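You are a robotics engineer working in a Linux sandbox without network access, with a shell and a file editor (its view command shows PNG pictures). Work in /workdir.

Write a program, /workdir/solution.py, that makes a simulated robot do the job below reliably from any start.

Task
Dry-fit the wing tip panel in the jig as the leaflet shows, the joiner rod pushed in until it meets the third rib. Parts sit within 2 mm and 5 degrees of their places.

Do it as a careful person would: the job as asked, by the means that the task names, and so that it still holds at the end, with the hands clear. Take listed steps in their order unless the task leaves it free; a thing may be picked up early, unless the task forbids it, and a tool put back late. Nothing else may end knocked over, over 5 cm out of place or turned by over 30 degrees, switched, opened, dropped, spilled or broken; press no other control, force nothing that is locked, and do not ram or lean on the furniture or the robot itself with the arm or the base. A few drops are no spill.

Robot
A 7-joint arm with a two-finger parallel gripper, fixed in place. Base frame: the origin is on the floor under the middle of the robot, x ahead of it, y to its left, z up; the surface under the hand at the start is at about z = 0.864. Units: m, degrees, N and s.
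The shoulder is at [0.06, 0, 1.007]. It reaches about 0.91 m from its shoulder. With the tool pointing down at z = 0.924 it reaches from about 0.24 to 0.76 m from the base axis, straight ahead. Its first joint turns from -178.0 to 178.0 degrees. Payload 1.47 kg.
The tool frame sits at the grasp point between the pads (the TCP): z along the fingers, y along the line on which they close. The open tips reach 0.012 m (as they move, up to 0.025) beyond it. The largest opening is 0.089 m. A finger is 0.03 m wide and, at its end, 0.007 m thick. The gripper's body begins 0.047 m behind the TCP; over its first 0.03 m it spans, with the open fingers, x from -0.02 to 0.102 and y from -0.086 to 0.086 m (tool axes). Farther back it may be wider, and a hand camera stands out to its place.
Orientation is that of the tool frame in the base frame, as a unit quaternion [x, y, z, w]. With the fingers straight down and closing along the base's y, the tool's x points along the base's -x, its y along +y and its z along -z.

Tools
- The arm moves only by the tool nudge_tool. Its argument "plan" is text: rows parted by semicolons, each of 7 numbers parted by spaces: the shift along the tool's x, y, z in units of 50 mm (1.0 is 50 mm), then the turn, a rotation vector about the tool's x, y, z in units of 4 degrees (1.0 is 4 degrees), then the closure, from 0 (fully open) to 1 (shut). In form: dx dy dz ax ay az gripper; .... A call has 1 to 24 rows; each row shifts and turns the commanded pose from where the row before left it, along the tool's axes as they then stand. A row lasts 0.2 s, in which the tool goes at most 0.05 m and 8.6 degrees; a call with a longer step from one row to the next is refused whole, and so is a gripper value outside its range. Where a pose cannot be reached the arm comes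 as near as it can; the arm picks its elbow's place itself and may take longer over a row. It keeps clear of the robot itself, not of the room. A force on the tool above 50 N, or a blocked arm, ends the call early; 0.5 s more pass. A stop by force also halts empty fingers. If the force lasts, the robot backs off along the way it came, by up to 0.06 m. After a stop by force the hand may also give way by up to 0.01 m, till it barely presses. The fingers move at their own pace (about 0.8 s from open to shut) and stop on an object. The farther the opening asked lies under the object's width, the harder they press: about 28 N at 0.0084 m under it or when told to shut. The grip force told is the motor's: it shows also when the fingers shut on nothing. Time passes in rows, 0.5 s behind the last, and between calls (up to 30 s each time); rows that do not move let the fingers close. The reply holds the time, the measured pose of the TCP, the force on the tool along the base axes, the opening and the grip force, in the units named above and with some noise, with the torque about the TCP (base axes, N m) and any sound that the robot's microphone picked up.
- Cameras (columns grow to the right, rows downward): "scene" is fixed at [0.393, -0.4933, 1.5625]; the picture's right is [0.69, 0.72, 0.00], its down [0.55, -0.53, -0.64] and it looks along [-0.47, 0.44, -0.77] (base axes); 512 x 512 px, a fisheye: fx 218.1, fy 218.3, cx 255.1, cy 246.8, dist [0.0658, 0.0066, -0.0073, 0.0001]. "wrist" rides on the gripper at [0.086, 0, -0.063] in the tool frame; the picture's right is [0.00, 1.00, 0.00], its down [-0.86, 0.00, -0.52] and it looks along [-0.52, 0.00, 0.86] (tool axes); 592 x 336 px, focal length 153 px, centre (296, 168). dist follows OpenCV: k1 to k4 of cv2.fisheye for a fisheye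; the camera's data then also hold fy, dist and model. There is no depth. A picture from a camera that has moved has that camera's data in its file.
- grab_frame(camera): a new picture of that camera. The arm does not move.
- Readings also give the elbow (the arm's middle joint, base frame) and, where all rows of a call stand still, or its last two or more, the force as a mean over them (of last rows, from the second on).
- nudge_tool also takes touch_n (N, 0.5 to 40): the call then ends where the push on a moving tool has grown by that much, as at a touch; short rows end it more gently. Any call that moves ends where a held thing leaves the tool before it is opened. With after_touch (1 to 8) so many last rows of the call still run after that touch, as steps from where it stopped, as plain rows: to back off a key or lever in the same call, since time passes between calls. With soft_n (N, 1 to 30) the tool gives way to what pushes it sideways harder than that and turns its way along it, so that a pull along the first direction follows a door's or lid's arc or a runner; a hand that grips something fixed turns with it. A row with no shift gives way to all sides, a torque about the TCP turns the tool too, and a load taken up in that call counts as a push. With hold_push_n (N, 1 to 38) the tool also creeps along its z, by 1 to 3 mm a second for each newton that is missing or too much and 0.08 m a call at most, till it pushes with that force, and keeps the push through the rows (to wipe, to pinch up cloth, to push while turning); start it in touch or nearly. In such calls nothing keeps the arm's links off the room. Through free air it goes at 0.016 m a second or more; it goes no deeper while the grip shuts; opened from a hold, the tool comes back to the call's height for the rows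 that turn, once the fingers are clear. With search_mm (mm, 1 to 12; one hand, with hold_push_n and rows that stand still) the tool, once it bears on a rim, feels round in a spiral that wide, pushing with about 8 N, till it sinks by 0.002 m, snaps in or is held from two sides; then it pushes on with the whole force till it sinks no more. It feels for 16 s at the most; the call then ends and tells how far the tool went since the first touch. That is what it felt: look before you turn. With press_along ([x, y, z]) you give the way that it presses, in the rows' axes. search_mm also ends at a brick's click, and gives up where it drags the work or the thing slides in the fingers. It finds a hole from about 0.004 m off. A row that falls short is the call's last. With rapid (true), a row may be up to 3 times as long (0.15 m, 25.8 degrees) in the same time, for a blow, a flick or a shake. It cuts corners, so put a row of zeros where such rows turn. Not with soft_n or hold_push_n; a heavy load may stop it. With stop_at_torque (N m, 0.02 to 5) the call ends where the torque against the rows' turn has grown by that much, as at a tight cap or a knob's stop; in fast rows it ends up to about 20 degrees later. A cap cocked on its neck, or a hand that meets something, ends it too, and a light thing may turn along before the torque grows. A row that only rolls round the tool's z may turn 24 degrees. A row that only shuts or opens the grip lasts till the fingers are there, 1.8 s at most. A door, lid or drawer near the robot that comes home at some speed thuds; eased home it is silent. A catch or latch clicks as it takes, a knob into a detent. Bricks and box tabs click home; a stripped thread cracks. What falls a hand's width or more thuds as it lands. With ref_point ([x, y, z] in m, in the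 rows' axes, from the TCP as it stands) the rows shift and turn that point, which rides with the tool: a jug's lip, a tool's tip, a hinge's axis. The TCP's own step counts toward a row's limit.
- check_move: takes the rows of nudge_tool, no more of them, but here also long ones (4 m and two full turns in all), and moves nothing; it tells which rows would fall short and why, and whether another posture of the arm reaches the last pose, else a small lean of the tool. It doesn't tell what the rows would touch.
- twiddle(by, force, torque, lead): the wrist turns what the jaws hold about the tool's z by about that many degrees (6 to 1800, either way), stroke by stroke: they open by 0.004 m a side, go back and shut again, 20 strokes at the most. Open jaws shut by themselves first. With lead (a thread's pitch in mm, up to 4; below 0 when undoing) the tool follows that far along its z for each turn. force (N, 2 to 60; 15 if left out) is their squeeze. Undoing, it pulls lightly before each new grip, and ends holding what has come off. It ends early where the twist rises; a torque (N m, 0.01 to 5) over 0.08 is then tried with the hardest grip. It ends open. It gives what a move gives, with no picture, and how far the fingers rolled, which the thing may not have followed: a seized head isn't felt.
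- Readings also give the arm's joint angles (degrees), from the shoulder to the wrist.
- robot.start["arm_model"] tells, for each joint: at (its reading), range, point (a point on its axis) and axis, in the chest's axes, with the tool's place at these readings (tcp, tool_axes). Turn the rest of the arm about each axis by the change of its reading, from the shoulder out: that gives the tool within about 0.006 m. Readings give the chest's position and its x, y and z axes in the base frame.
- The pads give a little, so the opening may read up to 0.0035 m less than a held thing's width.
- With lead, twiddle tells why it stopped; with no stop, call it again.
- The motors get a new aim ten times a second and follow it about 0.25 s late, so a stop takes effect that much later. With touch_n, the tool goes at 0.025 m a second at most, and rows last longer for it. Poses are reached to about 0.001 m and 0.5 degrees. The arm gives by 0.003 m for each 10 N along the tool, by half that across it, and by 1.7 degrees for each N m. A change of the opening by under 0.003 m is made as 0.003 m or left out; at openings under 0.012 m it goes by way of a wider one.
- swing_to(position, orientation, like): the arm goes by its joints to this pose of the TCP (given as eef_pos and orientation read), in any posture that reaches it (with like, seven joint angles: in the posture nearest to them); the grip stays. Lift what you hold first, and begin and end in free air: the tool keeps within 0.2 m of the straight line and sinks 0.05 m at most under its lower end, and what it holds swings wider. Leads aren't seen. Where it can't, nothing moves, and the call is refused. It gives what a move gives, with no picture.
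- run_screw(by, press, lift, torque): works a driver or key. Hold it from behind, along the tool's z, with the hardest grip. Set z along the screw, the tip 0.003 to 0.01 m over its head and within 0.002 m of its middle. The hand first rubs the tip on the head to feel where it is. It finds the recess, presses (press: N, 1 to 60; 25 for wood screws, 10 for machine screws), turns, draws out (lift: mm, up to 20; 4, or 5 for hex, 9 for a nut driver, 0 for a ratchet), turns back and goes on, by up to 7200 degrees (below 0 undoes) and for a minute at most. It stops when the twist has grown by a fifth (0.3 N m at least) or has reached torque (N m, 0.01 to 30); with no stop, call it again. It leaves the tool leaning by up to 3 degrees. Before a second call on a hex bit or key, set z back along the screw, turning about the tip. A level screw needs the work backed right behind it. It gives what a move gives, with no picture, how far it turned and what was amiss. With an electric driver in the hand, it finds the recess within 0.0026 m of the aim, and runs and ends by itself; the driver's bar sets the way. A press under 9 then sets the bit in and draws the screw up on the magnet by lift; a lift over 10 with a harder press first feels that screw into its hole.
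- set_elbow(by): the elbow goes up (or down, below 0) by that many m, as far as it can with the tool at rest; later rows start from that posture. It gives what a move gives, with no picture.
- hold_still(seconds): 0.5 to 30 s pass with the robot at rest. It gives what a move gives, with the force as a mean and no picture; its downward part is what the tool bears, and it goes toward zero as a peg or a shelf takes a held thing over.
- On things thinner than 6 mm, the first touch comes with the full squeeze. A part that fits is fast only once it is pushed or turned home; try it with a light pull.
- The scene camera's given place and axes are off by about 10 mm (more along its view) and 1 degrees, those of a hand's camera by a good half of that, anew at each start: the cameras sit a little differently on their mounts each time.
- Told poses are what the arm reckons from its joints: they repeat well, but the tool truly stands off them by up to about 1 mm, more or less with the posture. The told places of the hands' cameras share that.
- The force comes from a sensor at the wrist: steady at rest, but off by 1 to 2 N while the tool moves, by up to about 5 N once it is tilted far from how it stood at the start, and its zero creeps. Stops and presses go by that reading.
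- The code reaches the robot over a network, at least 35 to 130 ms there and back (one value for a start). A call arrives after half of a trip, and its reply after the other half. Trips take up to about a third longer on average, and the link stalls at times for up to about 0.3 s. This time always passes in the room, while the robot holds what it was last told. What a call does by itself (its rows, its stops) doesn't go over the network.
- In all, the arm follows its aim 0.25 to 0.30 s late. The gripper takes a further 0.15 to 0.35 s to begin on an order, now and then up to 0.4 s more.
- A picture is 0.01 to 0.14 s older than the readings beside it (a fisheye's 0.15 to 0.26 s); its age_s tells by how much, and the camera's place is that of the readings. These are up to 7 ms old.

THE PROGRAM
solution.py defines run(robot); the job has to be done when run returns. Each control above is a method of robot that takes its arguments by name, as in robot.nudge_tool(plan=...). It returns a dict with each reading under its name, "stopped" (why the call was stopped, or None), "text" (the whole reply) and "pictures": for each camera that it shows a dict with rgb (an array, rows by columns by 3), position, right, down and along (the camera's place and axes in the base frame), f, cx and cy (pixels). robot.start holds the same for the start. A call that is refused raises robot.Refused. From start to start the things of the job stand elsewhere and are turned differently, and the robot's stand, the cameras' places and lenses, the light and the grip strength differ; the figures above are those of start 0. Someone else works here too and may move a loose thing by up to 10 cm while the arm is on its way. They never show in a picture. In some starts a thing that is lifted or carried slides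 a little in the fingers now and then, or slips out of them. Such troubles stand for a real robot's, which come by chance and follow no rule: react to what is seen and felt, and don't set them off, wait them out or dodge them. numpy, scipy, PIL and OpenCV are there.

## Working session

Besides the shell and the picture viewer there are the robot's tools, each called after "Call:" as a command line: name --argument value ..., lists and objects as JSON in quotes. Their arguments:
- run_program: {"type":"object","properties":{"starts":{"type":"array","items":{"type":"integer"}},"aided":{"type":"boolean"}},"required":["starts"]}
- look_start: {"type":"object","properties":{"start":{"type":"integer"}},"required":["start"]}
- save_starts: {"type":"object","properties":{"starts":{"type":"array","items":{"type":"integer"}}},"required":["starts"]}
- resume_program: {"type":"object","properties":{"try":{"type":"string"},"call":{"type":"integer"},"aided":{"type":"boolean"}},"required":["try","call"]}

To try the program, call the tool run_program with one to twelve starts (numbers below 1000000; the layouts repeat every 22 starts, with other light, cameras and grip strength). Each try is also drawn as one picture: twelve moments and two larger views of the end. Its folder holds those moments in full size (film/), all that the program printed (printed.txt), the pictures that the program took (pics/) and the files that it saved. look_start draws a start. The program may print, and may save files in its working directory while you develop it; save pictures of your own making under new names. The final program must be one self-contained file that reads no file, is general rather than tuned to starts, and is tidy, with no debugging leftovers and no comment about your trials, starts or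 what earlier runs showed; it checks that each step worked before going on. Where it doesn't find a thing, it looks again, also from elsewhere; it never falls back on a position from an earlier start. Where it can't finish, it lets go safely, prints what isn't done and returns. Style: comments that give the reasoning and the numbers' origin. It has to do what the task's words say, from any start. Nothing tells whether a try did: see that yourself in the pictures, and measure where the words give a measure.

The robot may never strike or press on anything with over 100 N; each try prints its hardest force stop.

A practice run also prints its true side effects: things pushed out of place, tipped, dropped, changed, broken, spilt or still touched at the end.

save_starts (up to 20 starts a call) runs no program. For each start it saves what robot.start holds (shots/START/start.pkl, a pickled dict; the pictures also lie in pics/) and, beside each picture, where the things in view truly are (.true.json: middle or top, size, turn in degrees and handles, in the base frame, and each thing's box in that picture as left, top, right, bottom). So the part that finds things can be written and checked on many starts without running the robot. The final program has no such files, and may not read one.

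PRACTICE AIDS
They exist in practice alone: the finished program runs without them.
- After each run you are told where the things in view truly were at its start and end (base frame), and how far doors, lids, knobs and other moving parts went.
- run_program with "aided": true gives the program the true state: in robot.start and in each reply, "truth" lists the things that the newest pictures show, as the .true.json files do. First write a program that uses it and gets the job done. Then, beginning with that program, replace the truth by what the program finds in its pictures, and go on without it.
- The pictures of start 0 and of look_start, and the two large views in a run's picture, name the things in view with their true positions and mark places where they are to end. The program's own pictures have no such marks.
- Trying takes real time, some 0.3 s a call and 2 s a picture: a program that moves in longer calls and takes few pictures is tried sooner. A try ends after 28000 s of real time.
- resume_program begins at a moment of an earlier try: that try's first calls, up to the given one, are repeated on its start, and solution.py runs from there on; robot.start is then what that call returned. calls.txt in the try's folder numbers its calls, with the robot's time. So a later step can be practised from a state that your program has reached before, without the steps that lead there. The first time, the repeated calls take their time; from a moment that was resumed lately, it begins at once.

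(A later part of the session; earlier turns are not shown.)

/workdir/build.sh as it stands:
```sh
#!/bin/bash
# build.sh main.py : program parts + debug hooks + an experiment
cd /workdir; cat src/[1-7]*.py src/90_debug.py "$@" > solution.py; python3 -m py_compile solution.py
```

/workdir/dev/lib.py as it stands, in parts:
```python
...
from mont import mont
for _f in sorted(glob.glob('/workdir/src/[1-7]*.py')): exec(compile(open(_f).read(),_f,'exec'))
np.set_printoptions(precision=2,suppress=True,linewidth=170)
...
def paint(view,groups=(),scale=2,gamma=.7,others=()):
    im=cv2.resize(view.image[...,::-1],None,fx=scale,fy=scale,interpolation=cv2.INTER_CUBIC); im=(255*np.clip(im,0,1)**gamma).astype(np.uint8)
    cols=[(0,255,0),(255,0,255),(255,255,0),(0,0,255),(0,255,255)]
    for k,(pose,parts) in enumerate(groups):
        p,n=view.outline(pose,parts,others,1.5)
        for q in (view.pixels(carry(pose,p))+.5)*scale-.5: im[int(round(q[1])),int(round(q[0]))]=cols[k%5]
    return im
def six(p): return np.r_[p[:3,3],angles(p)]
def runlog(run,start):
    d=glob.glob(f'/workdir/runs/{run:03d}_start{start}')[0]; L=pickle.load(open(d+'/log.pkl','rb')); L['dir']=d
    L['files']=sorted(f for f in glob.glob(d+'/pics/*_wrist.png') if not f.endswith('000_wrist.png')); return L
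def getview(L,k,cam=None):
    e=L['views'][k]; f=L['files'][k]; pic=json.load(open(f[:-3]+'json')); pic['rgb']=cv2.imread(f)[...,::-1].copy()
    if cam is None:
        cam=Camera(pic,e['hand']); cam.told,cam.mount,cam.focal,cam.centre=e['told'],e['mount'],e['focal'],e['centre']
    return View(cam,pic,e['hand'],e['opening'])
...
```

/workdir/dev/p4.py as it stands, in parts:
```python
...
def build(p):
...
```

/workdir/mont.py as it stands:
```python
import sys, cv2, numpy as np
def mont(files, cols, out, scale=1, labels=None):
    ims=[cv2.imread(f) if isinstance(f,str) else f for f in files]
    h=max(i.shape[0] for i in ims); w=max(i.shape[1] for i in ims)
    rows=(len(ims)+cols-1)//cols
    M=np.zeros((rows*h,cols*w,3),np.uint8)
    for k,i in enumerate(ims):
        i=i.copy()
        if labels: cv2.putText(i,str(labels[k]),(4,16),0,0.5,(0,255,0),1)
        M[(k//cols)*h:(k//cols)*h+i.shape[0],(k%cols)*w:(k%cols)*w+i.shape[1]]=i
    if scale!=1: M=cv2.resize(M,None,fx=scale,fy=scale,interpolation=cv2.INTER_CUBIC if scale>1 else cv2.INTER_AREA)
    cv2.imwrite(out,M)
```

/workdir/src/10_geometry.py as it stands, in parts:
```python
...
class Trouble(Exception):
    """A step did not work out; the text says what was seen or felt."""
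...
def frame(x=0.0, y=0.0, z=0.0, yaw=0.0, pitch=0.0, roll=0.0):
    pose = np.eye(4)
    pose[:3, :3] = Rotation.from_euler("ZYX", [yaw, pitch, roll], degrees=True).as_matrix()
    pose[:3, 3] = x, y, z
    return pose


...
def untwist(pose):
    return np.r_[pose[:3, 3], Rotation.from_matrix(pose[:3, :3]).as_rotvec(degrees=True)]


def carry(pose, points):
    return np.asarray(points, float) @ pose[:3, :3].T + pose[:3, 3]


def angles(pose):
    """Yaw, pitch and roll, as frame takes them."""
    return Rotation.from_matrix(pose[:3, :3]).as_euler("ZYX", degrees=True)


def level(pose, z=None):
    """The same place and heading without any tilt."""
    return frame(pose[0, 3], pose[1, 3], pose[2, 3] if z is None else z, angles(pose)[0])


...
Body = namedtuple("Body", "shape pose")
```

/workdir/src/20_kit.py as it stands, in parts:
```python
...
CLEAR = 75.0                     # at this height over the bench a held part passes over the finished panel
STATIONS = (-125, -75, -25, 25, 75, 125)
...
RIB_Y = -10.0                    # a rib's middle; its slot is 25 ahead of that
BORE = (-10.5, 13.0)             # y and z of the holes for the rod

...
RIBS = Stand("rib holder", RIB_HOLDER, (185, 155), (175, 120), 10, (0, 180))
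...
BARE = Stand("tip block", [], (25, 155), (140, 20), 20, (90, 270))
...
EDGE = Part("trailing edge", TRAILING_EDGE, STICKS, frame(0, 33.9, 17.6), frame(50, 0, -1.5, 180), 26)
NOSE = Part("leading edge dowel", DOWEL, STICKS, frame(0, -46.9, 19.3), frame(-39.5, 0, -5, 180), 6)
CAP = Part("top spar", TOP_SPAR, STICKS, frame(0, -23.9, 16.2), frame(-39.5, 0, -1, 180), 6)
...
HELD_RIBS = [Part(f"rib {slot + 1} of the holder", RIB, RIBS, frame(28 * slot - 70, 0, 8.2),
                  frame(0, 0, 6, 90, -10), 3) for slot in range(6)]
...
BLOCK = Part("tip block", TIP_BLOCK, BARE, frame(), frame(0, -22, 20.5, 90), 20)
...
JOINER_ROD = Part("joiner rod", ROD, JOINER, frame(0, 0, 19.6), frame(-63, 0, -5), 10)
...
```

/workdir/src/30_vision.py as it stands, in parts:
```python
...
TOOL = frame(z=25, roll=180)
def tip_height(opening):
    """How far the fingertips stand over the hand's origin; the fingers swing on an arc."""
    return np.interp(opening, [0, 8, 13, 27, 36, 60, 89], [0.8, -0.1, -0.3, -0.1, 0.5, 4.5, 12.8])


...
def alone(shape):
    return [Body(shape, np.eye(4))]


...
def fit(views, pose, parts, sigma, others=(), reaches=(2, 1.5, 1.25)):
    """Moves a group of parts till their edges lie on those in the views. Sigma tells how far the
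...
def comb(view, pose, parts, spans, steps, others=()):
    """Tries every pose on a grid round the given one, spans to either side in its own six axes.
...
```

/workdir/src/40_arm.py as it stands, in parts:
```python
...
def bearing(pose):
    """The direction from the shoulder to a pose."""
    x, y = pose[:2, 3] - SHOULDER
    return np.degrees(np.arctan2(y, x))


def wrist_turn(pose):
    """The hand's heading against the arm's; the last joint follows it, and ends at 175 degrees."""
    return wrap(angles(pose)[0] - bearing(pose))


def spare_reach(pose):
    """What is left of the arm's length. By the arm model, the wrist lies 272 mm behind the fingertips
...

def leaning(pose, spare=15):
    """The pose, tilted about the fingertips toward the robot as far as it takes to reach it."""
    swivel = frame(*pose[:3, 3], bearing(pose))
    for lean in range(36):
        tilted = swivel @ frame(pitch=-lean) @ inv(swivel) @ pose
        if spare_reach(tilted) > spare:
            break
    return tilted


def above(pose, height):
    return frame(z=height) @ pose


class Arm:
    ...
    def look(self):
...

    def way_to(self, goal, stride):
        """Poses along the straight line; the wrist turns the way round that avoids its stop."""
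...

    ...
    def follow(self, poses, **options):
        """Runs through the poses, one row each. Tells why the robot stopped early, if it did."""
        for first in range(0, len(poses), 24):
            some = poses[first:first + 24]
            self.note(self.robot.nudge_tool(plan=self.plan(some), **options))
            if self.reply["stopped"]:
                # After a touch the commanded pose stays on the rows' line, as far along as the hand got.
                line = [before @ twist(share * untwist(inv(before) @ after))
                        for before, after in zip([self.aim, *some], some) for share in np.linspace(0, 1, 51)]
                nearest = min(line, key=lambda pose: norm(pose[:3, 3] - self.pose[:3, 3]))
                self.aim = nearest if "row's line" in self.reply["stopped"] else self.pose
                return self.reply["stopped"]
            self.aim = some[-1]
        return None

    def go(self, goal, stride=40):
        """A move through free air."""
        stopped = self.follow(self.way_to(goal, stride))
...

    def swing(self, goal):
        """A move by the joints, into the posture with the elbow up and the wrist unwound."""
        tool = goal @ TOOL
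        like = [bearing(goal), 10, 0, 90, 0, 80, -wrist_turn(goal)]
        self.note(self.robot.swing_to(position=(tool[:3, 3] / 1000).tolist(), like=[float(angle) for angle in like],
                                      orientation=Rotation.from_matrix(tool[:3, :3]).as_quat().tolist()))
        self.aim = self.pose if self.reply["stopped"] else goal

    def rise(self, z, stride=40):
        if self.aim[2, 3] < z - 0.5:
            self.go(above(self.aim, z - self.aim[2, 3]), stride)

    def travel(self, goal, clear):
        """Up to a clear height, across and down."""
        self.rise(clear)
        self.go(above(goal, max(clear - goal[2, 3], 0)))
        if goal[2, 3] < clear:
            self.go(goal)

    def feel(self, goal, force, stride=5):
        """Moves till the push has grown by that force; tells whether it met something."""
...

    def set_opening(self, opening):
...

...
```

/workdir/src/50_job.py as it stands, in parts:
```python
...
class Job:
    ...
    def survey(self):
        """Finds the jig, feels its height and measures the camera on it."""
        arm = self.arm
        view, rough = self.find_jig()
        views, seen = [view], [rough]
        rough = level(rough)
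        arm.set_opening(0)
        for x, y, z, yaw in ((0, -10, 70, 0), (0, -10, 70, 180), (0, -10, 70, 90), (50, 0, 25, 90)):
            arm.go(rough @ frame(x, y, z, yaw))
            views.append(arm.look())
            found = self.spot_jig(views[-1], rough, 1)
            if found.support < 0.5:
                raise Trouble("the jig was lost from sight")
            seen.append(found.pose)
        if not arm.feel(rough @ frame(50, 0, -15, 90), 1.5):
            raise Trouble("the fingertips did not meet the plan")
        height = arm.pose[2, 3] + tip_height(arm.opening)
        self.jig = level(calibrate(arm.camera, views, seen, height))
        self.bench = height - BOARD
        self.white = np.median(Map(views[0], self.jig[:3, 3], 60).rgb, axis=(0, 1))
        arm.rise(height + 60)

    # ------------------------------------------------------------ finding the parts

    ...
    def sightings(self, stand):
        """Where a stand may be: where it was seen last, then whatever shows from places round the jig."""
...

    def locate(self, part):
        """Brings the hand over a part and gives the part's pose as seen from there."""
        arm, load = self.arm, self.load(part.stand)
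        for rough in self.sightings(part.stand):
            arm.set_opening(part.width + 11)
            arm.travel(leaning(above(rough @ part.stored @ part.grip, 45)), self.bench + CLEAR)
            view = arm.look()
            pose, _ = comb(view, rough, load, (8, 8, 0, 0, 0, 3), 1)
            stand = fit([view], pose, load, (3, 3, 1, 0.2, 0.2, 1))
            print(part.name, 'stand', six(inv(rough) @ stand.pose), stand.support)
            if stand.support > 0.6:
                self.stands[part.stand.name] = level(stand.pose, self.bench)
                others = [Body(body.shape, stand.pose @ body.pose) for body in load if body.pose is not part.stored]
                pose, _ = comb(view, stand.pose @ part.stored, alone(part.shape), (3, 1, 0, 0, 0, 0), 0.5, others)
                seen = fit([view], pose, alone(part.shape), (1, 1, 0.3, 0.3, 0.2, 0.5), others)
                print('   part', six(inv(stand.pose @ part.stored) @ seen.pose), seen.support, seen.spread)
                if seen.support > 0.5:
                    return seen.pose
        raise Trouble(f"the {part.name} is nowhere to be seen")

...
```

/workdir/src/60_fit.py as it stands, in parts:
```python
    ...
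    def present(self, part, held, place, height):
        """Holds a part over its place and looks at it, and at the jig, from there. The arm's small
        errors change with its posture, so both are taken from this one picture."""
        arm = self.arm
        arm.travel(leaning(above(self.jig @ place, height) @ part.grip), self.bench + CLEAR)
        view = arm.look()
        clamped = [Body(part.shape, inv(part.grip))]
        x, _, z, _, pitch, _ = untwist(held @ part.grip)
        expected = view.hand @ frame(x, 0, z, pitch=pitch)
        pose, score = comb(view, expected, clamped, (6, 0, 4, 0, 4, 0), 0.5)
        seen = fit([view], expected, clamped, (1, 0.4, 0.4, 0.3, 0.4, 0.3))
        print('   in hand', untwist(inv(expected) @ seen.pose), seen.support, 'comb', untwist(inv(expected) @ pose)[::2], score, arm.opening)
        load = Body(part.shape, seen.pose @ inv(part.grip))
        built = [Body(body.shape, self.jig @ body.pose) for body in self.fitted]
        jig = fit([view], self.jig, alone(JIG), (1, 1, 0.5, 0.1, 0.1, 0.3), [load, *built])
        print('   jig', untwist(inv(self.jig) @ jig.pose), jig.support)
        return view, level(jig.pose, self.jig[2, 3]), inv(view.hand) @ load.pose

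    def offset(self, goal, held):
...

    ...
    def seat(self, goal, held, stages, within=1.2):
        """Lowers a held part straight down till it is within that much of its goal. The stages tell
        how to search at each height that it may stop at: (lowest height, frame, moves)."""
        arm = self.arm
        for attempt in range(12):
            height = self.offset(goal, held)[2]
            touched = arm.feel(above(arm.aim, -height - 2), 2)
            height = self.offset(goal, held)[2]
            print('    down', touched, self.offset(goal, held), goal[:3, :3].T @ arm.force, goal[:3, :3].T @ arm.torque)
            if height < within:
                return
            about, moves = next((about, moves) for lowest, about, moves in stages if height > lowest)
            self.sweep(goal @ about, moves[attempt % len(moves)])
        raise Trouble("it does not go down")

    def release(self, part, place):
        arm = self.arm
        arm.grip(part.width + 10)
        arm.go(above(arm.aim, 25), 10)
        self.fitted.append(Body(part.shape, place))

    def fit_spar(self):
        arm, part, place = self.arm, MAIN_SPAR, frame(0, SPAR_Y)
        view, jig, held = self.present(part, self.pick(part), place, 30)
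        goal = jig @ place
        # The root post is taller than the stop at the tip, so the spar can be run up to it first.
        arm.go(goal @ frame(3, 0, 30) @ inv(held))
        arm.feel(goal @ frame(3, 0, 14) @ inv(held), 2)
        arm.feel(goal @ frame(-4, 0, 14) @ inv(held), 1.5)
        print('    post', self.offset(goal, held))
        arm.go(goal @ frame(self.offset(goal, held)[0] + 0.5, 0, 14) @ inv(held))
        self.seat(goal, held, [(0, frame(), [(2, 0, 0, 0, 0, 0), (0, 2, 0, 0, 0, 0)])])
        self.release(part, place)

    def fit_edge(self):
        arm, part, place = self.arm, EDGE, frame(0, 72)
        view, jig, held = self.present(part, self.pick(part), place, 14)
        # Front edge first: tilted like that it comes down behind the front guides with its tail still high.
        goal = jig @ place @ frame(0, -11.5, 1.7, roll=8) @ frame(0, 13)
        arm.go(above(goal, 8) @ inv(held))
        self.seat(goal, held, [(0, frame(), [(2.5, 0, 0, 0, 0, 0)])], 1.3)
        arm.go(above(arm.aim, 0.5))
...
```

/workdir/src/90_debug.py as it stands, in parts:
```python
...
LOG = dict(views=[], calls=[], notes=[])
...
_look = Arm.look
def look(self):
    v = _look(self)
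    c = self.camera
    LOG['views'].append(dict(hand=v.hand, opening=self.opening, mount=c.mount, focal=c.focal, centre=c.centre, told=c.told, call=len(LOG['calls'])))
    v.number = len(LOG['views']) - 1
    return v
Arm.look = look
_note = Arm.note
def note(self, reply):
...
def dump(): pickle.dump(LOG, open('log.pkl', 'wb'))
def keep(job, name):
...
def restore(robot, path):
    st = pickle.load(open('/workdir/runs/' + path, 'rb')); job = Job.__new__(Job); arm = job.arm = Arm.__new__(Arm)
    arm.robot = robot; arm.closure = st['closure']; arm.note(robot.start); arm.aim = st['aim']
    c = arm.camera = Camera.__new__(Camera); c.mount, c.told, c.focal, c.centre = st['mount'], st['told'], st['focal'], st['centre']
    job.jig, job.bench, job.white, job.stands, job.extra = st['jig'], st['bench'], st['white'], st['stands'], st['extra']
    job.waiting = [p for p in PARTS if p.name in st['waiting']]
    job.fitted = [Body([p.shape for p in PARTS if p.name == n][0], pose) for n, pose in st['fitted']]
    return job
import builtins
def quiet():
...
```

View /workdir/v/a.png

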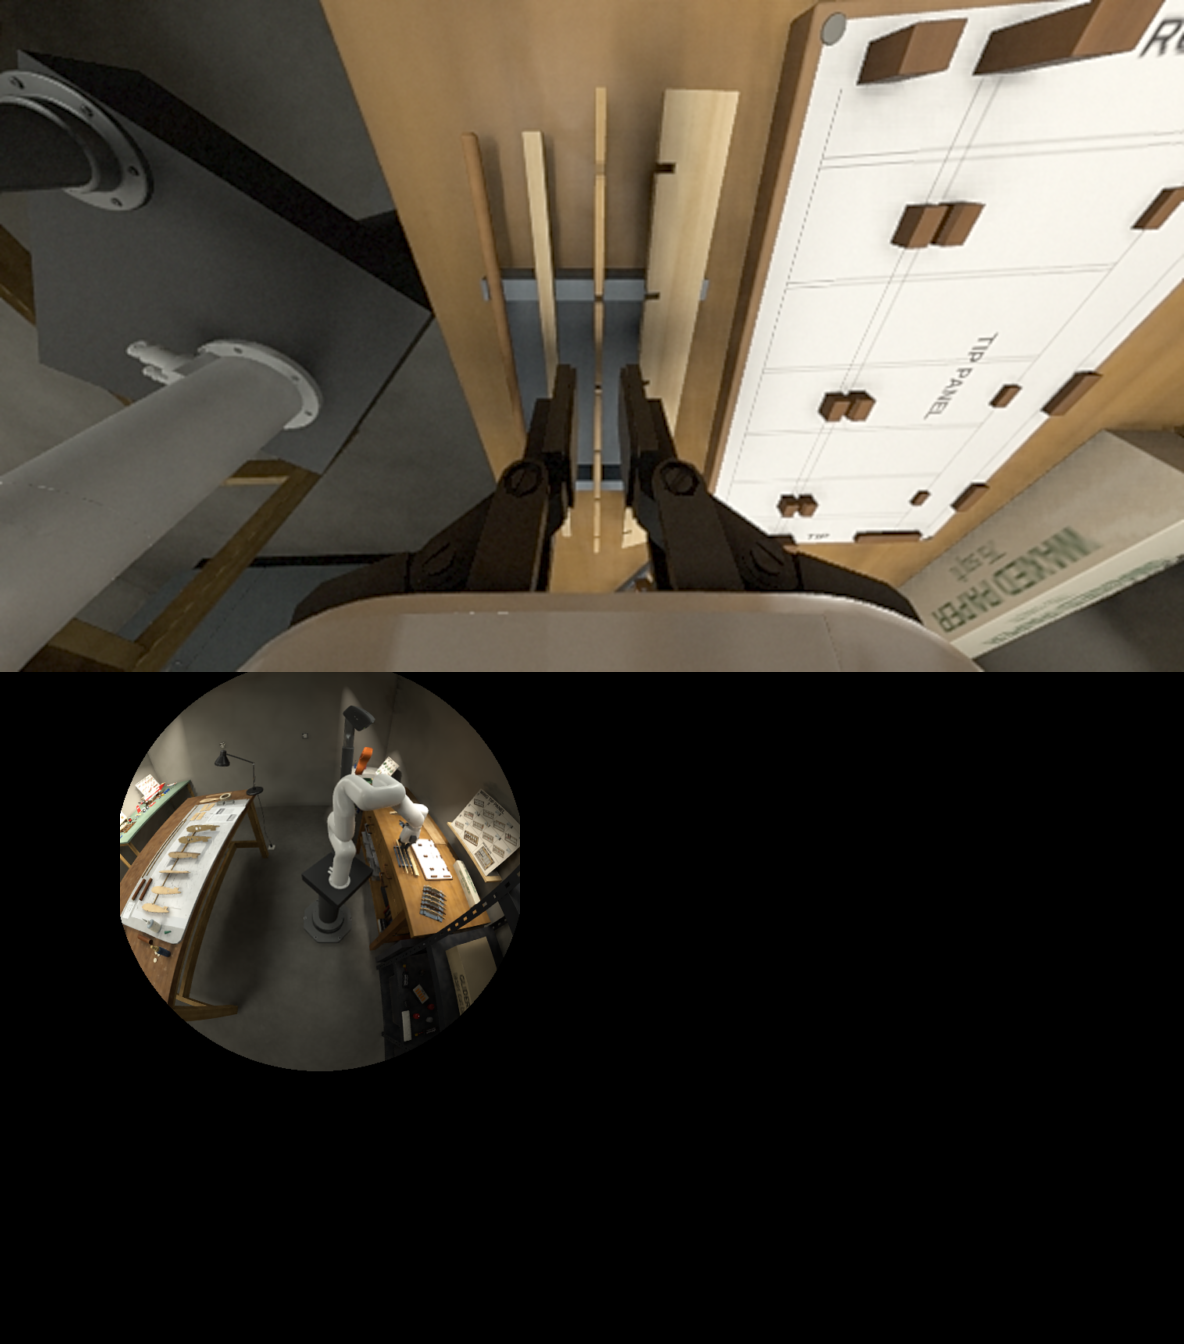

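```bash
cd /workdir; python3 - <<'E'
s=open('dev/lib.py').read()
s=s.replace("for _f in sorted(glob.glob('/workdir/src/[1-7]*.py')): exec(compile(open(_f).read(),_f,'exec'))","exec(compile(''.join(open(_f).read() for _f in sorted(glob.glob('/workdir/src/[1-7]*.py'))),'src','exec'))")
open('dev/lib.py','w').write(s)

s=open('src/40_arm.py').read()
old=s[s.index('            if self.reply["stopped"]:\n                # After'):s.index('            self.aim = some[-1]')]
new='''            if self.reply["stopped"]:
                # The hand gives way after a stop, so only its place tells where the commanded pose is now.
                self.aim = min([self.aim, *some], key=lambda pose: norm(pose[:3, 3] - self.pose[:3, 3])).copy()
                self.aim[:3, 3] = self.pose[:3, 3]
                return self.reply["stopped"]
'''
s=s.replace(old,new)
s=s.replace('''    def rise(self, z''','''    def square_up(self):
        """Each touch leaves some doubt about the commanded pose. A swing on the spot sets it anew."""
        self.swing(self.pose, self.reply["joint angles"])

    def rise(self, z''')
s=s.replace('''    def swing(self, goal):
        """A move by the joints, into the posture with the elbow up and the wrist unwound."""
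        tool = goal @ TOOL
        like = [bearing(goal), 10, 0, 90, 0, 80, -wrist_turn(goal)]
''','''    def swing(self, goal, like=None):
        """A move by the joints, as a rule into the posture with the elbow up and the wrist unwound."""
        tool = goal @ TOOL
        like = like or [bearing(goal), 10, 0, 90, 0, 80, -wrist_turn(goal)]
''')
s=s.replace('''def leaning(pose, spare=15):
    """The pose, tilted about the fingertips toward the robot as far as it takes to reach it."""
    swivel = frame(*pose[:3, 3], bearing(pose))
    for lean in range(36):
        tilted = swivel @ frame(pitch=-lean) @ inv(swivel) @ pose
        if spare_reach(tilted) > spare:
            break
    return tilted
''','''def leaning(pose, swivel=None, least=0):
    """The pose, tilted back as far as it takes to reach it: about the y axis of the swivel frame,
    or else about the fingertips and straight toward the robot."""
    swivel = frame(*pose[:3, 3], bearing(pose)) if swivel is None else swivel
    for lean in range(least, 36):
        tilted = swivel @ frame(pitch=-lean) @ inv(swivel) @ pose
        if spare_reach(tilted) > 12:
            break
    return tilted
''')
s=s.replace('''            self.go(above(self.aim, z - self.aim[2, 3]), stride)''','''            self.go(leaning(above(self.aim, z - self.aim[2, 3])), stride)''')
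s=s.replace('''        self.go(above(goal, max(clear - goal[2, 3], 0)))''','''        self.go(leaning(above(goal, max(clear - goal[2, 3], 0))))''')
open('src/40_arm.py','w').write(s)

s=open('src/50_job.py').read()
s=s.replace('''        arm.rise(height + 60)
''','''        arm.rise(height + 60)
        arm.square_up()
''')
a=s.index('    def locate(self, part)')
s=s[:a]+'''    def grip_on(self, part, pose):
        """The hand's pose on a part. The rod is taken by its nearer end. The tip block may lie any way
        round and far off; it is then taken low, with the camera outward, to be set down again nearer."""
        if part is JOINER_ROD:
            return leaning(max((pose @ frame(yaw=yaw) @ part.grip for yaw in (0, 180)), key=spare_reach))
        grip = pose @ part.grip
        if part is BLOCK and (spare_reach(grip) < 12 or abs(wrist_turn(grip)) > 150):
            grip = min((pose @ frame(0, -10, 14, yaw) for yaw in (90, -90)), key=lambda grip: abs(wrist_turn(grip)))
        return leaning(grip)

    def locate(self, part):
        """Brings the hand over a part and gives the part's pose as seen from there."""
        arm, load = self.arm, self.load(part.stand)
        for rough in self.sightings(part.stand):
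            arm.set_opening(part.width + (20 if part is BLOCK else 11))
            arm.travel(leaning(above(self.grip_on(part, rough @ part.stored), 45)), self.bench + CLEAR)
            view = arm.look()
            pose, _ = comb(view, rough, load, (8, 8, 0, 0, 0, 3), 1)
            stand = fit([view], pose, load, (3, 3, 1, 0.2, 0.2, 1))
            print(part.name, 'stand', six(inv(rough) @ stand.pose), stand.support)
            if stand.support > 0.6:
                self.stands[part.stand.name] = level(stand.pose, rough[2, 3])
                others = [Body(body.shape, stand.pose @ body.pose) for body in load if body.pose is not part.stored]
                pose, _ = comb(view, stand.pose @ part.stored, alone(part.shape), (3, 1, 0, 0, 0, 0), 0.5, others)
                seen = fit([view], pose, alone(part.shape), (1, 1, 0.3, 0.3, 0.2, 0.5), others)
                print('   part', six(inv(stand.pose @ part.stored) @ seen.pose), seen.support, seen.spread)
                if seen.support > 0.5:
                    return level(seen.pose)
        raise Trouble(f"the {part.name} is nowhere to be seen")

    def pick(self, part):
        """Takes a part and lifts it clear. Gives its pose in the hand."""
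        arm = self.arm
        pose = self.locate(part)
        grip = self.grip_on(part, pose)
        if part is JOINER_ROD and (inv(pose) @ grip)[0, 3] > 0:
            pose = pose @ frame(yaw=180)
        arm.go(leaning(above(grip, 28)))
        if arm.feel(grip, 3):
            raise Trouble(f"the fingers met something over the {part.name}")
        arm.grip(0)
        print('   grip', arm.opening, arm.force, six(inv(grip) @ arm.pose), 'on part', six(inv(pose) @ grip))
        # The jaws centre the part and square it; its place along and between them stays as it lay.
        x, _, z = (inv(pose) @ arm.pose)[:3, 3] if part.grip[0, 0] ** 2 > 0.5 else (0, 0, 0)
        hold = inv(pose) @ arm.pose
        yaw = 90 * round(angles(hold)[0] / 90)
        x, _, z, _, pitch, _ = six(frame(yaw=-yaw) @ hold)
        held = inv(frame(yaw=yaw) @ frame(x, 0, z, pitch=pitch))
        self.waiting = [other for other in self.waiting if other is not part]
        arm.go(leaning(above(arm.aim, 25)), 8)
        arm.rise(self.bench + CLEAR)
        print('   lifted', arm.opening, arm.force)
        return held
'''
s=s.replace("        x, _, z = (inv(pose) @ arm.pose)[:3, 3] if part.grip[0, 0] ** 2 > 0.5 else (0, 0, 0)\n","")
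open('src/50_job.py','w').write(s)

s=open('src/60_fit.py').read()
a=s.index('        arm.travel(leaning(above(self.jig @ place, height)'); b=s.index('        built = [')
s=s[:a]+'''        arm.travel(leaning(above(self.jig @ place, height) @ inv(held)), self.bench + CLEAR)
        view = arm.look()
        seen = fit([view], view.hand, [Body(part.shape, held)], (1, 0.4, 0.4, 0.3, 0.4, 0.3))
        print('   in hand', untwist(inv(view.hand) @ seen.pose), seen.support, arm.opening)
        load = Body(part.shape, seen.pose @ held)
'''+s[b:]
s=s.replace('''            touched = arm.feel(above(arm.aim, -height - 2), 2)
''','''            touched = arm.feel(above(arm.aim, within - height - 3), 2 if attempt < 2 else 3.5)
''')
s=s.replace('''        arm.go(above(arm.aim, 25), 10)
        self.fitted.append(Body(part.shape, place))
''','''        self.fitted.append(Body(part.shape, place))
        self.withdraw()

    def withdraw(self):
        arm = self.arm
        arm.aim = arm.pose
        arm.go(leaning(above(arm.aim, 25)), 10)
        arm.rise(self.bench + CLEAR)
        arm.square_up()

    def press(self, point, rubs):
        """Feels with the shut fingertips whether a part's top lies at that point of the jig, and rubs
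        it to and fro while it stands higher. The hand leans, so only the rear edge of the tips bears."""
        arm, spot = self.arm, self.jig @ frame(*point, 90)
        hand = leaning(spot @ frame(15.7, 0, -tip_height(0)), spot, least=5)
        arm.set_opening(0)
        arm.travel(leaning(above(hand, 14)), self.bench + CLEAR)
        arm.go(above(hand, 12))
        print('   press', point)
        self.seat(self.jig @ frame(*point), inv(hand) @ self.jig @ frame(*point), [(0, frame(), rubs)])
        self.withdraw()
''')
s=s.replace('''goal[:3, :3].T @ arm.torque)
        self.release(part, place)

    def fit_rib''','''goal[:3, :3].T @ arm.torque)
        self.release(part, place)
        for x in (-100, 100):
            self.press((x, 76, 3.4), [(0, 2.5, 0, 0, 0, 0), (2.5, 0, 0, 0, 0, 0)])

    def fit_rib''')
s+='''
    def fit_block(self):
        arm, part, place = self.arm, BLOCK, frame(137, RIB_Y)
        held = self.pick(part)
        if norm(untwist(held @ part.grip)) > 4:
            # The floor of the emptied rib holder is free and within easy reach, so it is taken afresh there.
            rest = self.stands[RIBS.name] @ frame(0, -6, 7.7)
            rest = max((rest @ frame(yaw=yaw) for yaw in (90, -90)), key=lambda pose: (inv(self.jig) @ pose @ inv(held))[0, 0])
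            arm.travel(above(rest, 20) @ inv(held), self.bench + CLEAR)
            arm.look()
            arm.feel(above(rest, -8) @ inv(held), 2)
            print('    staged', self.offset(rest, held))
            arm.grip(part.width + 20)
            self.withdraw()
            self.stands[BARE.name] = rest
            self.waiting.append(part)
            held = self.pick(part)
        view, jig, held = self.present(part, held, frame(3) @ place, 32)
        goal = jig @ place
        # The last rib stands higher than the spar, so the block can be run up to it first.
        arm.feel(goal @ frame(3, 0, 21) @ inv(held), 2)
        arm.feel(goal @ frame(-4, 0, 21) @ inv(held), 2)
        print('    rib', self.offset(goal, held))
        arm.go(goal @ frame(self.offset(goal, held)[0] + 0.5, 0, 21) @ inv(held))
        # One finger comes down on that rib, which leaves the block to slide the rest of the way.
        rest = 27 + (inv(part.grip) @ inv(held))[2, 3] * -1 - part.grip[2, 3]
        self.seat(goal, held, [(14, frame(), [(0, 2, 0, 0, 0, 0)]),
                               (0, frame(0, -25), [(1.5, 0, 0, 0, 0, 0), (0, 0, 0, 0, 0, 1.5), (0, 1.5, 0, 0, 0, 0)])], rest + 1)
        arm.go(above(arm.aim, 1))
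        self.release(part, place)
        self.press((138, -33, 27), [(2, 0, 0, 0, 0, 0), (0, 0, 0, 0, 0, 2), (0, 2, 0, 0, 0, 0)])

    def fit_stick(self, part, place):
        arm = self.arm
        view, jig, held = self.present(part, self.pick(part), place, 22)
        goal = jig @ place
        arm.go(above(goal, 12) @ inv(held))
        self.seat(goal, held, [(0, frame(), [(0, 2, 0, 0, 0, 0), (2.5, 0, 0, 0, 0, 0), (0, 0, 0, 0, 0, 1)])])
        self.release(part, place)

    def thread(self, line, held, face, pivot):
        """Feeds the rod's tip through the bore in the rib with that face, pecking round its rim if need be."""
        arm = self.arm
        start = line @ frame(face - 68) @ inv(held)
        for peck in range(40):
            y, z = 0.5 * np.sqrt(peck) * np.array([np.cos(2.4 * peck), np.sin(2.4 * peck)])
            lever = face - pivot
            swivel = line @ frame(pivot)
            aside = swivel @ frame(yaw=np.degrees(y / lever), pitch=-np.degrees(z / lever)) @ inv(swivel)
            arm.follow(arm.way_to(aside @ start, 5))
            touched = arm.feel(aside @ line @ frame(face - 65 + 7) @ inv(held), 2)
            print('    peck', round(y, 1), round(z, 1), touched, untwist(inv(line) @ arm.pose @ held @ frame(65)) - [face, 0, 0, 0, 0, 0], line[:3, :3].T @ arm.force)
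            if (inv(line) @ arm.pose @ held @ frame(65))[0, 3] > face + 4:
                return
        raise Trouble("the rod does not find the bore")

    def fit_rod(self):
        arm, part = self.arm, JOINER_ROD
        held = self.pick(part)
        # The rod is round, so the hand can lean about it to reach the far end of the jig.
        first = self.jig @ frame(-202, *BORE)
        roll = angles(inv(first) @ leaning(above(first, 10) @ inv(held), above(first, 10) @ frame(yaw=90)) @ held)[2]
        print('   roll', roll)
        view, jig, held = self.present(part, held, frame(-202, *BORE, roll=roll), 5)
        line = jig @ frame(0, *BORE)
        held = held @ frame(roll=-roll)
        self.thread(line, held, -126.5, -255)
        arm.feel(arm.aim @ held @ frame(40) @ inv(held), 3)
        self.thread(line, held, -76.5, -125)
        arm.feel(arm.aim @ held @ frame(-180 - (inv(line) @ arm.pose)[0, 3]) @ inv(held), 3)
        print('    fed', six(inv(line) @ arm.pose @ held @ frame(65)))
        arm.grip(22)
        arm.go(line @ frame(-28) @ inv(line) @ arm.aim, 10)
        arm.grip(0)
        pusher = leaning(line @ frame(-208, 4, -6), line @ frame(-208, 0, 0, 90))
        arm.go(pusher)
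        arm.feel(line @ frame(41) @ inv(line) @ pusher, 3)
        print('    pushed', six(inv(line) @ arm.pose @ frame(15.7)))
        arm.go(line @ frame(-12) @ inv(line) @ arm.aim, 10)
        self.withdraw()
'''
open('src/60_fit.py','w').write(s)
E
cat > exp/e5.py <<'E'
def steps(job):
    S = [('survey', job.survey), ('spar', job.fit_spar), ('edge', job.fit_edge)]
    S += [(f'rib{k + 1}', lambda p=HELD_RIBS[slot], x=x: job.fit_rib(p, x)) for k, (slot, x) in enumerate(zip((1, 4, 0, 2, 3, 5), STATIONS))]
    S += [('block', job.fit_block), ('nose', lambda: job.fit_stick(NOSE, frame(-10.5, -74, 13.5))), ('cap', lambda: job.fit_stick(CAP, frame(-10.5, -35, 21))), ('rod', job.fit_rod)]
    return S
def run(robot):
    quiet()
    job = restore(robot, RESUME[0] + f'/state_{RESUME[1]}.pkl') if RESUME else Job(robot); arm = job.arm
    try:
        S = steps(job); names = [n for n, f in S]
        for name, f in S[names.index(RESUME[1]) + 1 if RESUME else 0:]:
            f(); LOG['jig'] = job.jig; keep(job, name)
        arm.set_opening(88); arm.travel(leaning(job.jig @ frame(0, -60, 110, 90)), job.bench + CLEAR); arm.look()
    except Exception as e: print(traceback.format_exc()); builtins.print(repr(e))
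    dump()
E
cat > go.sh <<'E'
#!/bin/bash
# go.sh [run state]: build, for a fresh start or for a resume; prints the call number
cd /workdir
if [ -n "$1" ]; then echo "RESUME = ('$1', '$2')" > /tmp/r.py; t=$(grep "KEEP $2 " runs/$1/notes.txt | awk '{print $4}'); awk -v t=$t '$2==t {print; exit}' runs/$1/calls.txt; else echo "RESUME = None" > /tmp/r.py; fi
./build.sh /tmp/r.py exp/${EXP:-e5}.py
E
chmod +x go.sh; ./go.sh 017_start8 rib125
```

```text
198 287.1 s nudge_tool
```

```bash
cd /workdir; sed -i 's/^    return job$/    arm.rise(job.bench + 70) if arm.pose[2, 3] > job.bench + 70 else None; arm.square_up(); return job/' src/90_debug.py; sed -i 's/arm.rise(job.bench + 70) if arm.pose\[2, 3\] > job.bench + 70 else None; //' src/90_debug.py; ./go.sh 017_start8 rib125
```

```text
198 287.1 s nudge_tool
```

Call:
resume_program --try "017_start8" --call 198

```text
start 8: the program ran to its end; ended at 288 s after 1 calls; force stops 0; side effects: none; picture: runs/018_start8/film.png
truly, at the start (base frame, m): slotted main spar middle [0.132, 0.476, 0.884], turned -50.0 degrees; notched trailing edge middle [0.158, 0.498, 0.886], turned -50.0 degrees; bored root rib middle [0.398, 0.259, 0.886], turned -56.0 degrees; bored root rib middle [0.351, 0.329, 0.886], turned -56.0 degrees; outer rib middle [0.335, 0.352, 0.886], turned -56.0 degrees; outer rib middle [0.366, 0.306, 0.886], turned -56.0 degrees; outer rib middle [0.382, 0.283, 0.886], turned -56.0 degrees; outer rib middle [0.413, 0.236, 0.886], turned -56.0 degrees; slotted tip block middle [0.059, 0.777, 0.877], turned 130.0 degrees; leading edge dowel middle [0.096, 0.446, 0.883], turned -50.0 degrees; square top spar middle [0.114, 0.461, 0.883], turned -50.0 degrees; carbon joiner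 rod middle [-0.058, 0.635, 0.884], turned -32.0 degrees; stick rest middle [0.131, 0.475, 0.873], turned -50.0 degrees; joiner rest middle [-0.058, 0.636, 0.873], turned -32.0 degrees
truly, at the end (base frame, m): slotted main spar middle [0.244, 0.569, 0.889], turned -45.0 degrees; notched trailing edge middle [0.32, 0.645, 0.884], turned -45.0 degrees; bored root rib middle [0.209, 0.64, 0.893], turned -45.0 degrees; bored root rib middle [0.173, 0.675, 0.893], turned -45.0 degrees; outer rib middle [0.244, 0.605, 0.893], turned -45.0 degrees; outer rib middle [0.279, 0.569, 0.893], turned -45.0 degrees; outer rib middle [0.315, 0.534, 0.893], turned -45.0 degrees; outer rib middle [0.35, 0.499, 0.893], turned -45.0 degrees; slotted tip block middle [0.059, 0.777, 0.877], turned 130.0 degrees; leading edge dowel middle [0.095, 0.446, 0.883], turned -50.0 degrees; square top spar middle [0.113, 0.461, 0.883], turned -50.0 degrees; carbon joiner rod middle [-0.058, 0.635, 0.884], turned -32.0 degrees; rib holder middle [0.371, 0.295, 0.872], turned -57.0 degrees; waxed paper carton middle [0.544, 0.573, 0.889], turned -51.0 degrees; stick rest middle [0.13, 0.475, 0.873], turned -50.0 degrees; wing panel leaflet middle [0.476, 0.717, 1.179], turned -45.0 degrees
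truly, parts that move: upper right workbench drawer slides from 0 (shut) to 300 (open) mm: 0 at the start, 0 to 0 on the way, 0 at the end; lower right workbench drawer slides from 0 (shut) to 300 (open) mm: 0 at the start, 0 to 0 on the way, 0 at the end
ValueError("'rib125' is not in list")
```

```bash
cd /workdir; cut -c1-170 runs/018_start8/notes.txt
```

```text
Traceback (most recent call last):
  File "solution.py", line 1018, in run
    for name, f in S[names.index(RESUME[1]) + 1 if RESUME else 0:]:
                     ~~~~~~~~~~~^^^^^^^^^^^
ValueError: 'rib125' is not in list
```

```bash
cd /workdir; cp runs/017_start8/state_rib125.pkl runs/017_start8/state_rib6.pkl; ./go.sh 017_start8 rib6
```

```text
(no output)
```

Call:
resume_program --try "017_start8" --call 198

```text
start 8: the program ran to its end; ended at 373 s after 57 calls; force stops 0; side effects: none; picture: runs/019_start8/film.png
truly, at the start (base frame, m): slotted main spar middle [0.132, 0.476, 0.884], turned -50.0 degrees; notched trailing edge middle [0.158, 0.498, 0.886], turned -50.0 degrees; bored root rib middle [0.398, 0.259, 0.886], turned -56.0 degrees; bored root rib middle [0.351, 0.329, 0.886], turned -56.0 degrees; outer rib middle [0.335, 0.352, 0.886], turned -56.0 degrees; outer rib middle [0.366, 0.306, 0.886], turned -56.0 degrees; outer rib middle [0.382, 0.283, 0.886], turned -56.0 degrees; outer rib middle [0.413, 0.236, 0.886], turned -56.0 degrees; slotted tip block middle [0.059, 0.777, 0.877], turned 130.0 degrees; leading edge dowel middle [0.096, 0.446, 0.883], turned -50.0 degrees; square top spar middle [0.114, 0.461, 0.883], turned -50.0 degrees; carbon joiner rod middle [-0.058, 0.635, 0.884], turned -32.0 degrees; stick rest middle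 [0.131, 0.475, 0.873], turned -50.0 degrees; joiner rest middle [-0.058, 0.636, 0.873], turned -32.0 degrees
truly, at the end (base frame, m): slotted main spar middle [0.244, 0.57, 0.889], turned -45.0 degrees; notched trailing edge middle [0.32, 0.645, 0.884], turned -45.0 degrees; bored root rib middle [0.208, 0.64, 0.893], turned -45.0 degrees; bored root rib middle [0.173, 0.675, 0.893], turned -45.0 degrees; outer rib middle [0.244, 0.605, 0.893], turned -45.0 degrees; outer rib middle [0.279, 0.569, 0.893], turned -45.0 degrees; outer rib middle [0.314, 0.534, 0.893], turned -45.0 degrees; outer rib middle [0.35, 0.499, 0.893], turned -45.0 degrees; slotted tip block middle [0.356, 0.489, 0.893], turned -45.0 degrees; leading edge dowel middle [0.095, 0.446, 0.883], turned -50.0 degrees; square top spar middle [0.113, 0.46, 0.883], turned -50.0 degrees; carbon joiner rod middle [-0.058, 0.635, 0.884], turned -32.0 degrees; stick rest middle [0.13, 0.475, 0.873], turned -50.0 degrees; joiner rest middle [-0.058, 0.636, 0.873], turned -32.0 degrees; rib holder middle [0.371, 0.295, 0.872], turned -57.0 degrees
Trouble('the fingers met something over the leading edge dowel')
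```

```bash
cd /workdir; cut -c1-170 runs/019_start8/notes.txt
```

```text
tip block stand [ 1.09  1.91 -0.68 -0.06 -0.08  0.03] 0.94
   part [ 0.03 -0.   -0.05  0.   -0.06  0.04] 0.93 [0.07 0.14 0.22 0.21 0.15 0.07]
   grip 19.6 [0.3 0.6 3. ] [ 0.31  0.04  2.13  0.05  0.27 -0.12] on part [  0.   -10.    14.   -91.25 -10.83  13.19]
   lifted 19.6 [0.  0.2 0.5]
    staged [-0.1   1.15 -2.3  -0.22  0.13 -0.2 ]
tip block stand [-0.29 -0.31 -0.1  -0.44  0.03 -0.2 ] 1.0
   part [-0.01 -0.01 -0.1  -0.    0.03 -0.25] 1.0 [0.08 0.08 0.21 0.21 0.19 0.07]
   grip 19.6 [-0.3 -0.1  0.3] [-0.36  0.16 -0.6   0.02  0.05 -0.16] on part [  0.  -22.   20.5  90.    0.    0. ]
   lifted 19.6 [-0.1  0.1  0.3]
   in hand [ 0.08 -0.01  0.53  0.03  0.71 -0.23] 0.95 19.6
   jig [-0.15  0.71  0.41 -0.04  0.07 -0.02] 0.91
    rib [-1.65  0.07 20.52 -0.26  0.11  0.09]
    down True [-0.95  0.18  7.44 -0.22  0.21  0.09] [-0.21 -0.21  0.7 ] [ 0.   -0.03  0.  ]
   press (138, -33, 27)
    down True [-0.26 -0.39  0.15 -0.1  -0.15 -0.13] [-0.28  0.28  0.8 ] [ 0.01 -0.02  0.  ]
KEEP block t 365.4
leading edge dowel stand [ 0.55 -0.59  0.61 -0.01 -0.12  0.04] 0.7
   part [ 0.35 -0.41 -0.17  0.11 -0.07  0.01] 0.53 [0.09 0.05 0.3  0.3  0.2  0.03]
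Traceback (most recent call last):
  File "solution.py", line 1019, in run
    f(); LOG['jig'] = job.jig; keep(job, name)
    ~^^
  File "solution.py", line 1011, in <lambda>
    S += [('block', job.fit_block), ('nose', lambda: job.fit_stick(NOSE, frame(-10.5, -74, 13.5))), ('cap', lambda: job.fit_stick(CAP, frame(-10.5, -35, 21))), ('rod', jo
                                                     ~~~~~~~~~~~~~^^^^^^^^^^^^^^^^^^^^^^^^^^^^^^^
  File "solution.py", line 922, in fit_stick
    view, jig, held = self.present(part, self.pick(part), place, 22)
                                         ~~~~~~~~~^^^^^^
  File "solution.py", line 762, in pick
    raise Trouble(f"the fingers met something over the {part.name}")
<run_path>.Trouble: the fingers met something over the leading edge dowel
```

```bash
cd /workdir; sed -i 's/frame(0, -46.9, 19.3), frame(-39.5, 0, -5, 180), 6)/frame(0, -46.9, 19.3), frame(roll=12) @ frame(-39.5, 0, -5, 180), 6)/' src/20_kit.py; sed -i 's/if seen.support > 0.5:/if seen.support > 0.35:/' src/50_job.py; ./go.sh 019_start8 block
```

```text
250 365.4 s swing_to
```

Call:
resume_program --try "019_start8" --call 250

```text
start 8: the program ran to its end; ended at 465 s after 74 calls; force stops 0; side effects: none; picture: runs/020_start8/film.png
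truly, at the start (base frame, m): slotted main spar middle [0.132, 0.476, 0.884], turned -50.0 degrees; notched trailing edge middle [0.158, 0.498, 0.886], turned -50.0 degrees; bored root rib middle [0.398, 0.259, 0.886], turned -56.0 degrees; bored root rib middle [0.351, 0.329, 0.886], turned -56.0 degrees; outer rib middle [0.335, 0.352, 0.886], turned -56.0 degrees; outer rib middle [0.366, 0.306, 0.886], turned -56.0 degrees; outer rib middle [0.382, 0.283, 0.886], turned -56.0 degrees; outer rib middle [0.413, 0.236, 0.886], turned -56.0 degrees; slotted tip block middle [0.059, 0.777, 0.877], turned 130.0 degrees; leading edge dowel middle [0.096, 0.446, 0.883], turned -50.0 degrees; square top spar middle [0.114, 0.461, 0.883], turned -50.0 degrees; carbon joiner rod middle [-0.058, 0.635, 0.884], turned -32.0 degrees; stick rest middle [0.131, 0.475, 0.873], turned -50.0 degrees; joiner rest middle [-0.058, 0.636, 0.873], turned -32.0 degrees
truly, at the end (base frame, m): slotted main spar middle [0.244, 0.569, 0.889], turned -45.0 degrees; notched trailing edge middle [0.32, 0.645, 0.884], turned -45.0 degrees; bored root rib middle [0.209, 0.639, 0.893], turned -45.0 degrees; bored root rib middle [0.173, 0.674, 0.893], turned -45.0 degrees; outer rib middle [0.244, 0.604, 0.893], turned -45.0 degrees; outer rib middle [0.28, 0.569, 0.893], turned -45.0 degrees; outer rib middle [0.315, 0.534, 0.893], turned -45.0 degrees; outer rib middle [0.35, 0.498, 0.893], turned -45.0 degrees; slotted tip block middle [0.356, 0.488, 0.893], turned -45.0 degrees; leading edge dowel middle [0.209, 0.549, 0.893], turned -45.0 degrees; square top spar middle [0.236, 0.576, 0.904], turned -45.0 degrees; carbon joiner rod middle [0.196, 0.65, 0.892], turned 135.0 degrees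; stick rest middle [0.13, 0.475, 0.873], turned -51.0 degrees; wing panel leaflet middle [0.476, 0.717, 1.179], turned -45.0 degrees; rib holder middle [0.371, 0.295, 0.872], turned -57.0 degrees; joiner rest middle [-0.058, 0.636, 0.873], turned -32.0 degrees
```

```bash
cd /workdir; cut -c1-170 runs/020_start8/notes.txt
```

```text
leading edge dowel stand [ 0.71  0.05 -0.2   0.09 -0.05  0.1 ] 0.76
   part [-0.05  0.07 -0.51  0.04  0.19  0.01] 0.87 [0.1  0.06 0.27 0.3  0.15 0.03]
   grip 5.6 [-0.2  0.2  0.3] [-0.13  0.41  0.11 -0.12  0.09  0.03] on part [-39.5    1.04  -4.89 180.     0.   -12.  ]
   lifted 5.6 [-0.7 -0.3  0.6]
   in hand [-0.06  0.06 -0.08 -0.    0.25 -0.29] 0.76 5.6
   jig [ 0.12 -0.05  0.18 -0.14  0.01 -0.01] 0.91
    down True [-0.29 -0.08 -1.19 -0.13  0.12  0.22] [-0.42  0.14  0.5 ] [ 0.   -0.08  0.01]
KEEP nose t 388.3
top spar stand [-0.53 -0.32  0.34 -0.09 -0.05 -0.03] 0.91
   part [ 0.17 -0.01  0.11  0.    0.14 -0.01] 1.0 [0.11 0.05 0.26 0.3  0.15 0.03]
   grip 6.3 [-0.1  0.2  0. ] [ 0.13 -0.33 -0.36 -0.22  0.05 -0.15] on part [-39.5   0.   -1.  180.    0.    0. ]
   lifted 6.3 [-0.2  0.1  0. ]
   in hand [-0.4   0.07  0.44  0.   -0.4  -0.35] 1.0 6.3
   jig [ 0.04 -0.16  0.63 -0.08  0.01 -0.02] 0.88
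    down True [-0.15 -0.22  6.24 -0.04 -0.05  0.02] [-0.28 -0.14  0.  ] [ 0.02 -0.04  0.  ]
      sweep (0, 2, 0, 0, 0, 0) False [-0.07  0.07  0.  ]
    down True [ 0.21 -0.12  0.84  0.03  0.1  -0.08] [-0.36  0.35  0.5 ] [-0.01 -0.03 -0.01]
KEEP cap t 411.4
joiner rod stand [-0.63 -1.   -0.94  0.11  0.07 -0.48] 0.79
   part [ 0.05  0.08 -0.19 -0.06 -0.03 -0.01] 0.9 [0.31 0.03 0.27 0.3  0.19 0.05]
   grip 10.0 [-0.2  0.3  0.2] [-0.35  0.31 -0.35 -0.14  0.    0.  ] on part [-63.  -0.  -5.   0.   0.   0.]
   lifted 10.0 [-0.2  0.3  0. ]
   roll 25.0
   in hand [-0.82  0.17 -0.26 -0.02  0.16 -0.22] 0.97 10.0
   jig [ 0.32 -0.83 -0.49  0.05 -0.02  0.04] 0.9
    peck 0.0 0.0 False [ 7.52 -0.82 -1.22 -0.01  0.29 -0.19] [-0.21  0.21  0.1 ]
    peck 0.0 0.0 False [ 7.16  0.09 -1.02 -0.01  0.29 -0.19] [-0.35  0.21  0.  ]
    fed [-52.23  -0.12  -0.42  -0.19   0.29  -0.01]
    pushed [-155.09    4.97   -4.76    0.06    0.08   12.15]
KEEP rod t 461.6
```

```bash
cd /workdir; ls runs/020_start8 runs/020_start8/pics | head -50; cat runs/020_start8/printed.txt; cat > /tmp/a.py <<'E'
exec(open('/workdir/dev/lib.py').read())
L=runlog(20,8); cv2.imwrite('v/a.png',paint(getview(L,len(L['views'])-1),scale=2))
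J=L['jig']; print(six(J))
for p in ([196,650,892],[236,576,904],[209,549,893],[356,488,893],[320,645,884],[173,674,893],[244,569,889]): print(carry(inv(J),p))
E
python3 /tmp/a.py
```

```text
runs/020_start8:
calls.txt
film
film.png
log.pkl
notes.txt
pics
printed.txt
solution.py
state_cap.pkl
state_nose.pkl
state_rod.pkl

runs/020_start8/pics:
296_wrist.json
296_wrist.png
305_wrist.json
305_wrist.png
314_wrist.json
314_wrist.png
323_wrist.json
323_wrist.png
334_wrist.json
334_wrist.png
336_wrist.json
336_wrist.png
338_wrist.json
338_wrist.png
342_wrist.json
342_wrist.png
351_wrist.json
351_wrist.png
369_wrist.json
369_wrist.png
[268.77 593.48 879.8  -45.27   0.     0.  ]
[-91.37 -11.93  12.2 ]
[-10.64 -35.59  24.2 ]
[-10.46 -73.77  13.2 ]
[136.33 -12.26  13.2 ]
[-0.55 72.65  4.2 ]
[-124.6   -11.38   13.2 ]
[ -0.04 -34.83   9.2 ]
```

View /workdir/v/a.png

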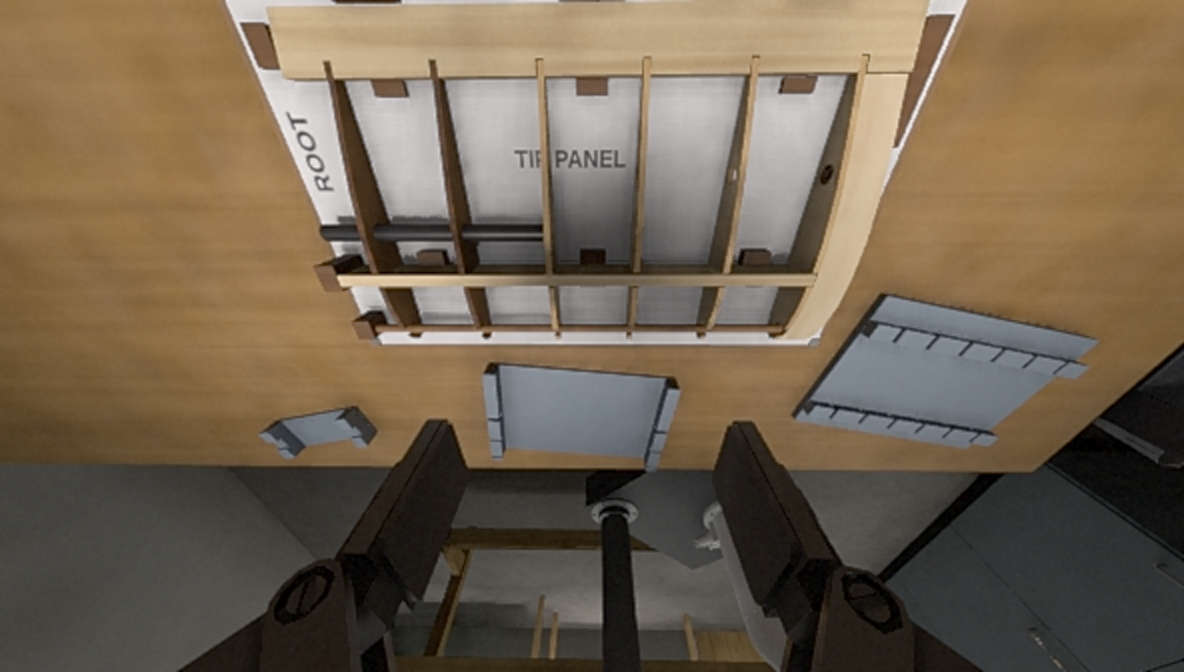

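```bash
cd /workdir; python3 - <<'E'
s=open('src/90_debug.py').read()
s=s.replace('''def look(self):
    v = _look(self)
''','''def look(self):
    got = {}; grab = self.robot.grab_frame
    class R:
        def grab_frame(s, **k): got.update(grab(**k)); return got
    robot, self.robot = self.robot, R()
    try: v = _look(self)
    finally: self.robot = robot
''')
s=s.replace("call=len(LOG['calls'])))","call=len(LOG['calls']), truth=got.get('truth'), t=got.get('t')))")
open('src/90_debug.py','w').write(s)
E
sed -i 's/^BORE = (-10.5, 13.0) /BORE = (-11.2, 12.6) /' src/20_kit.py; ./go.sh
```

```text
(no output)
```

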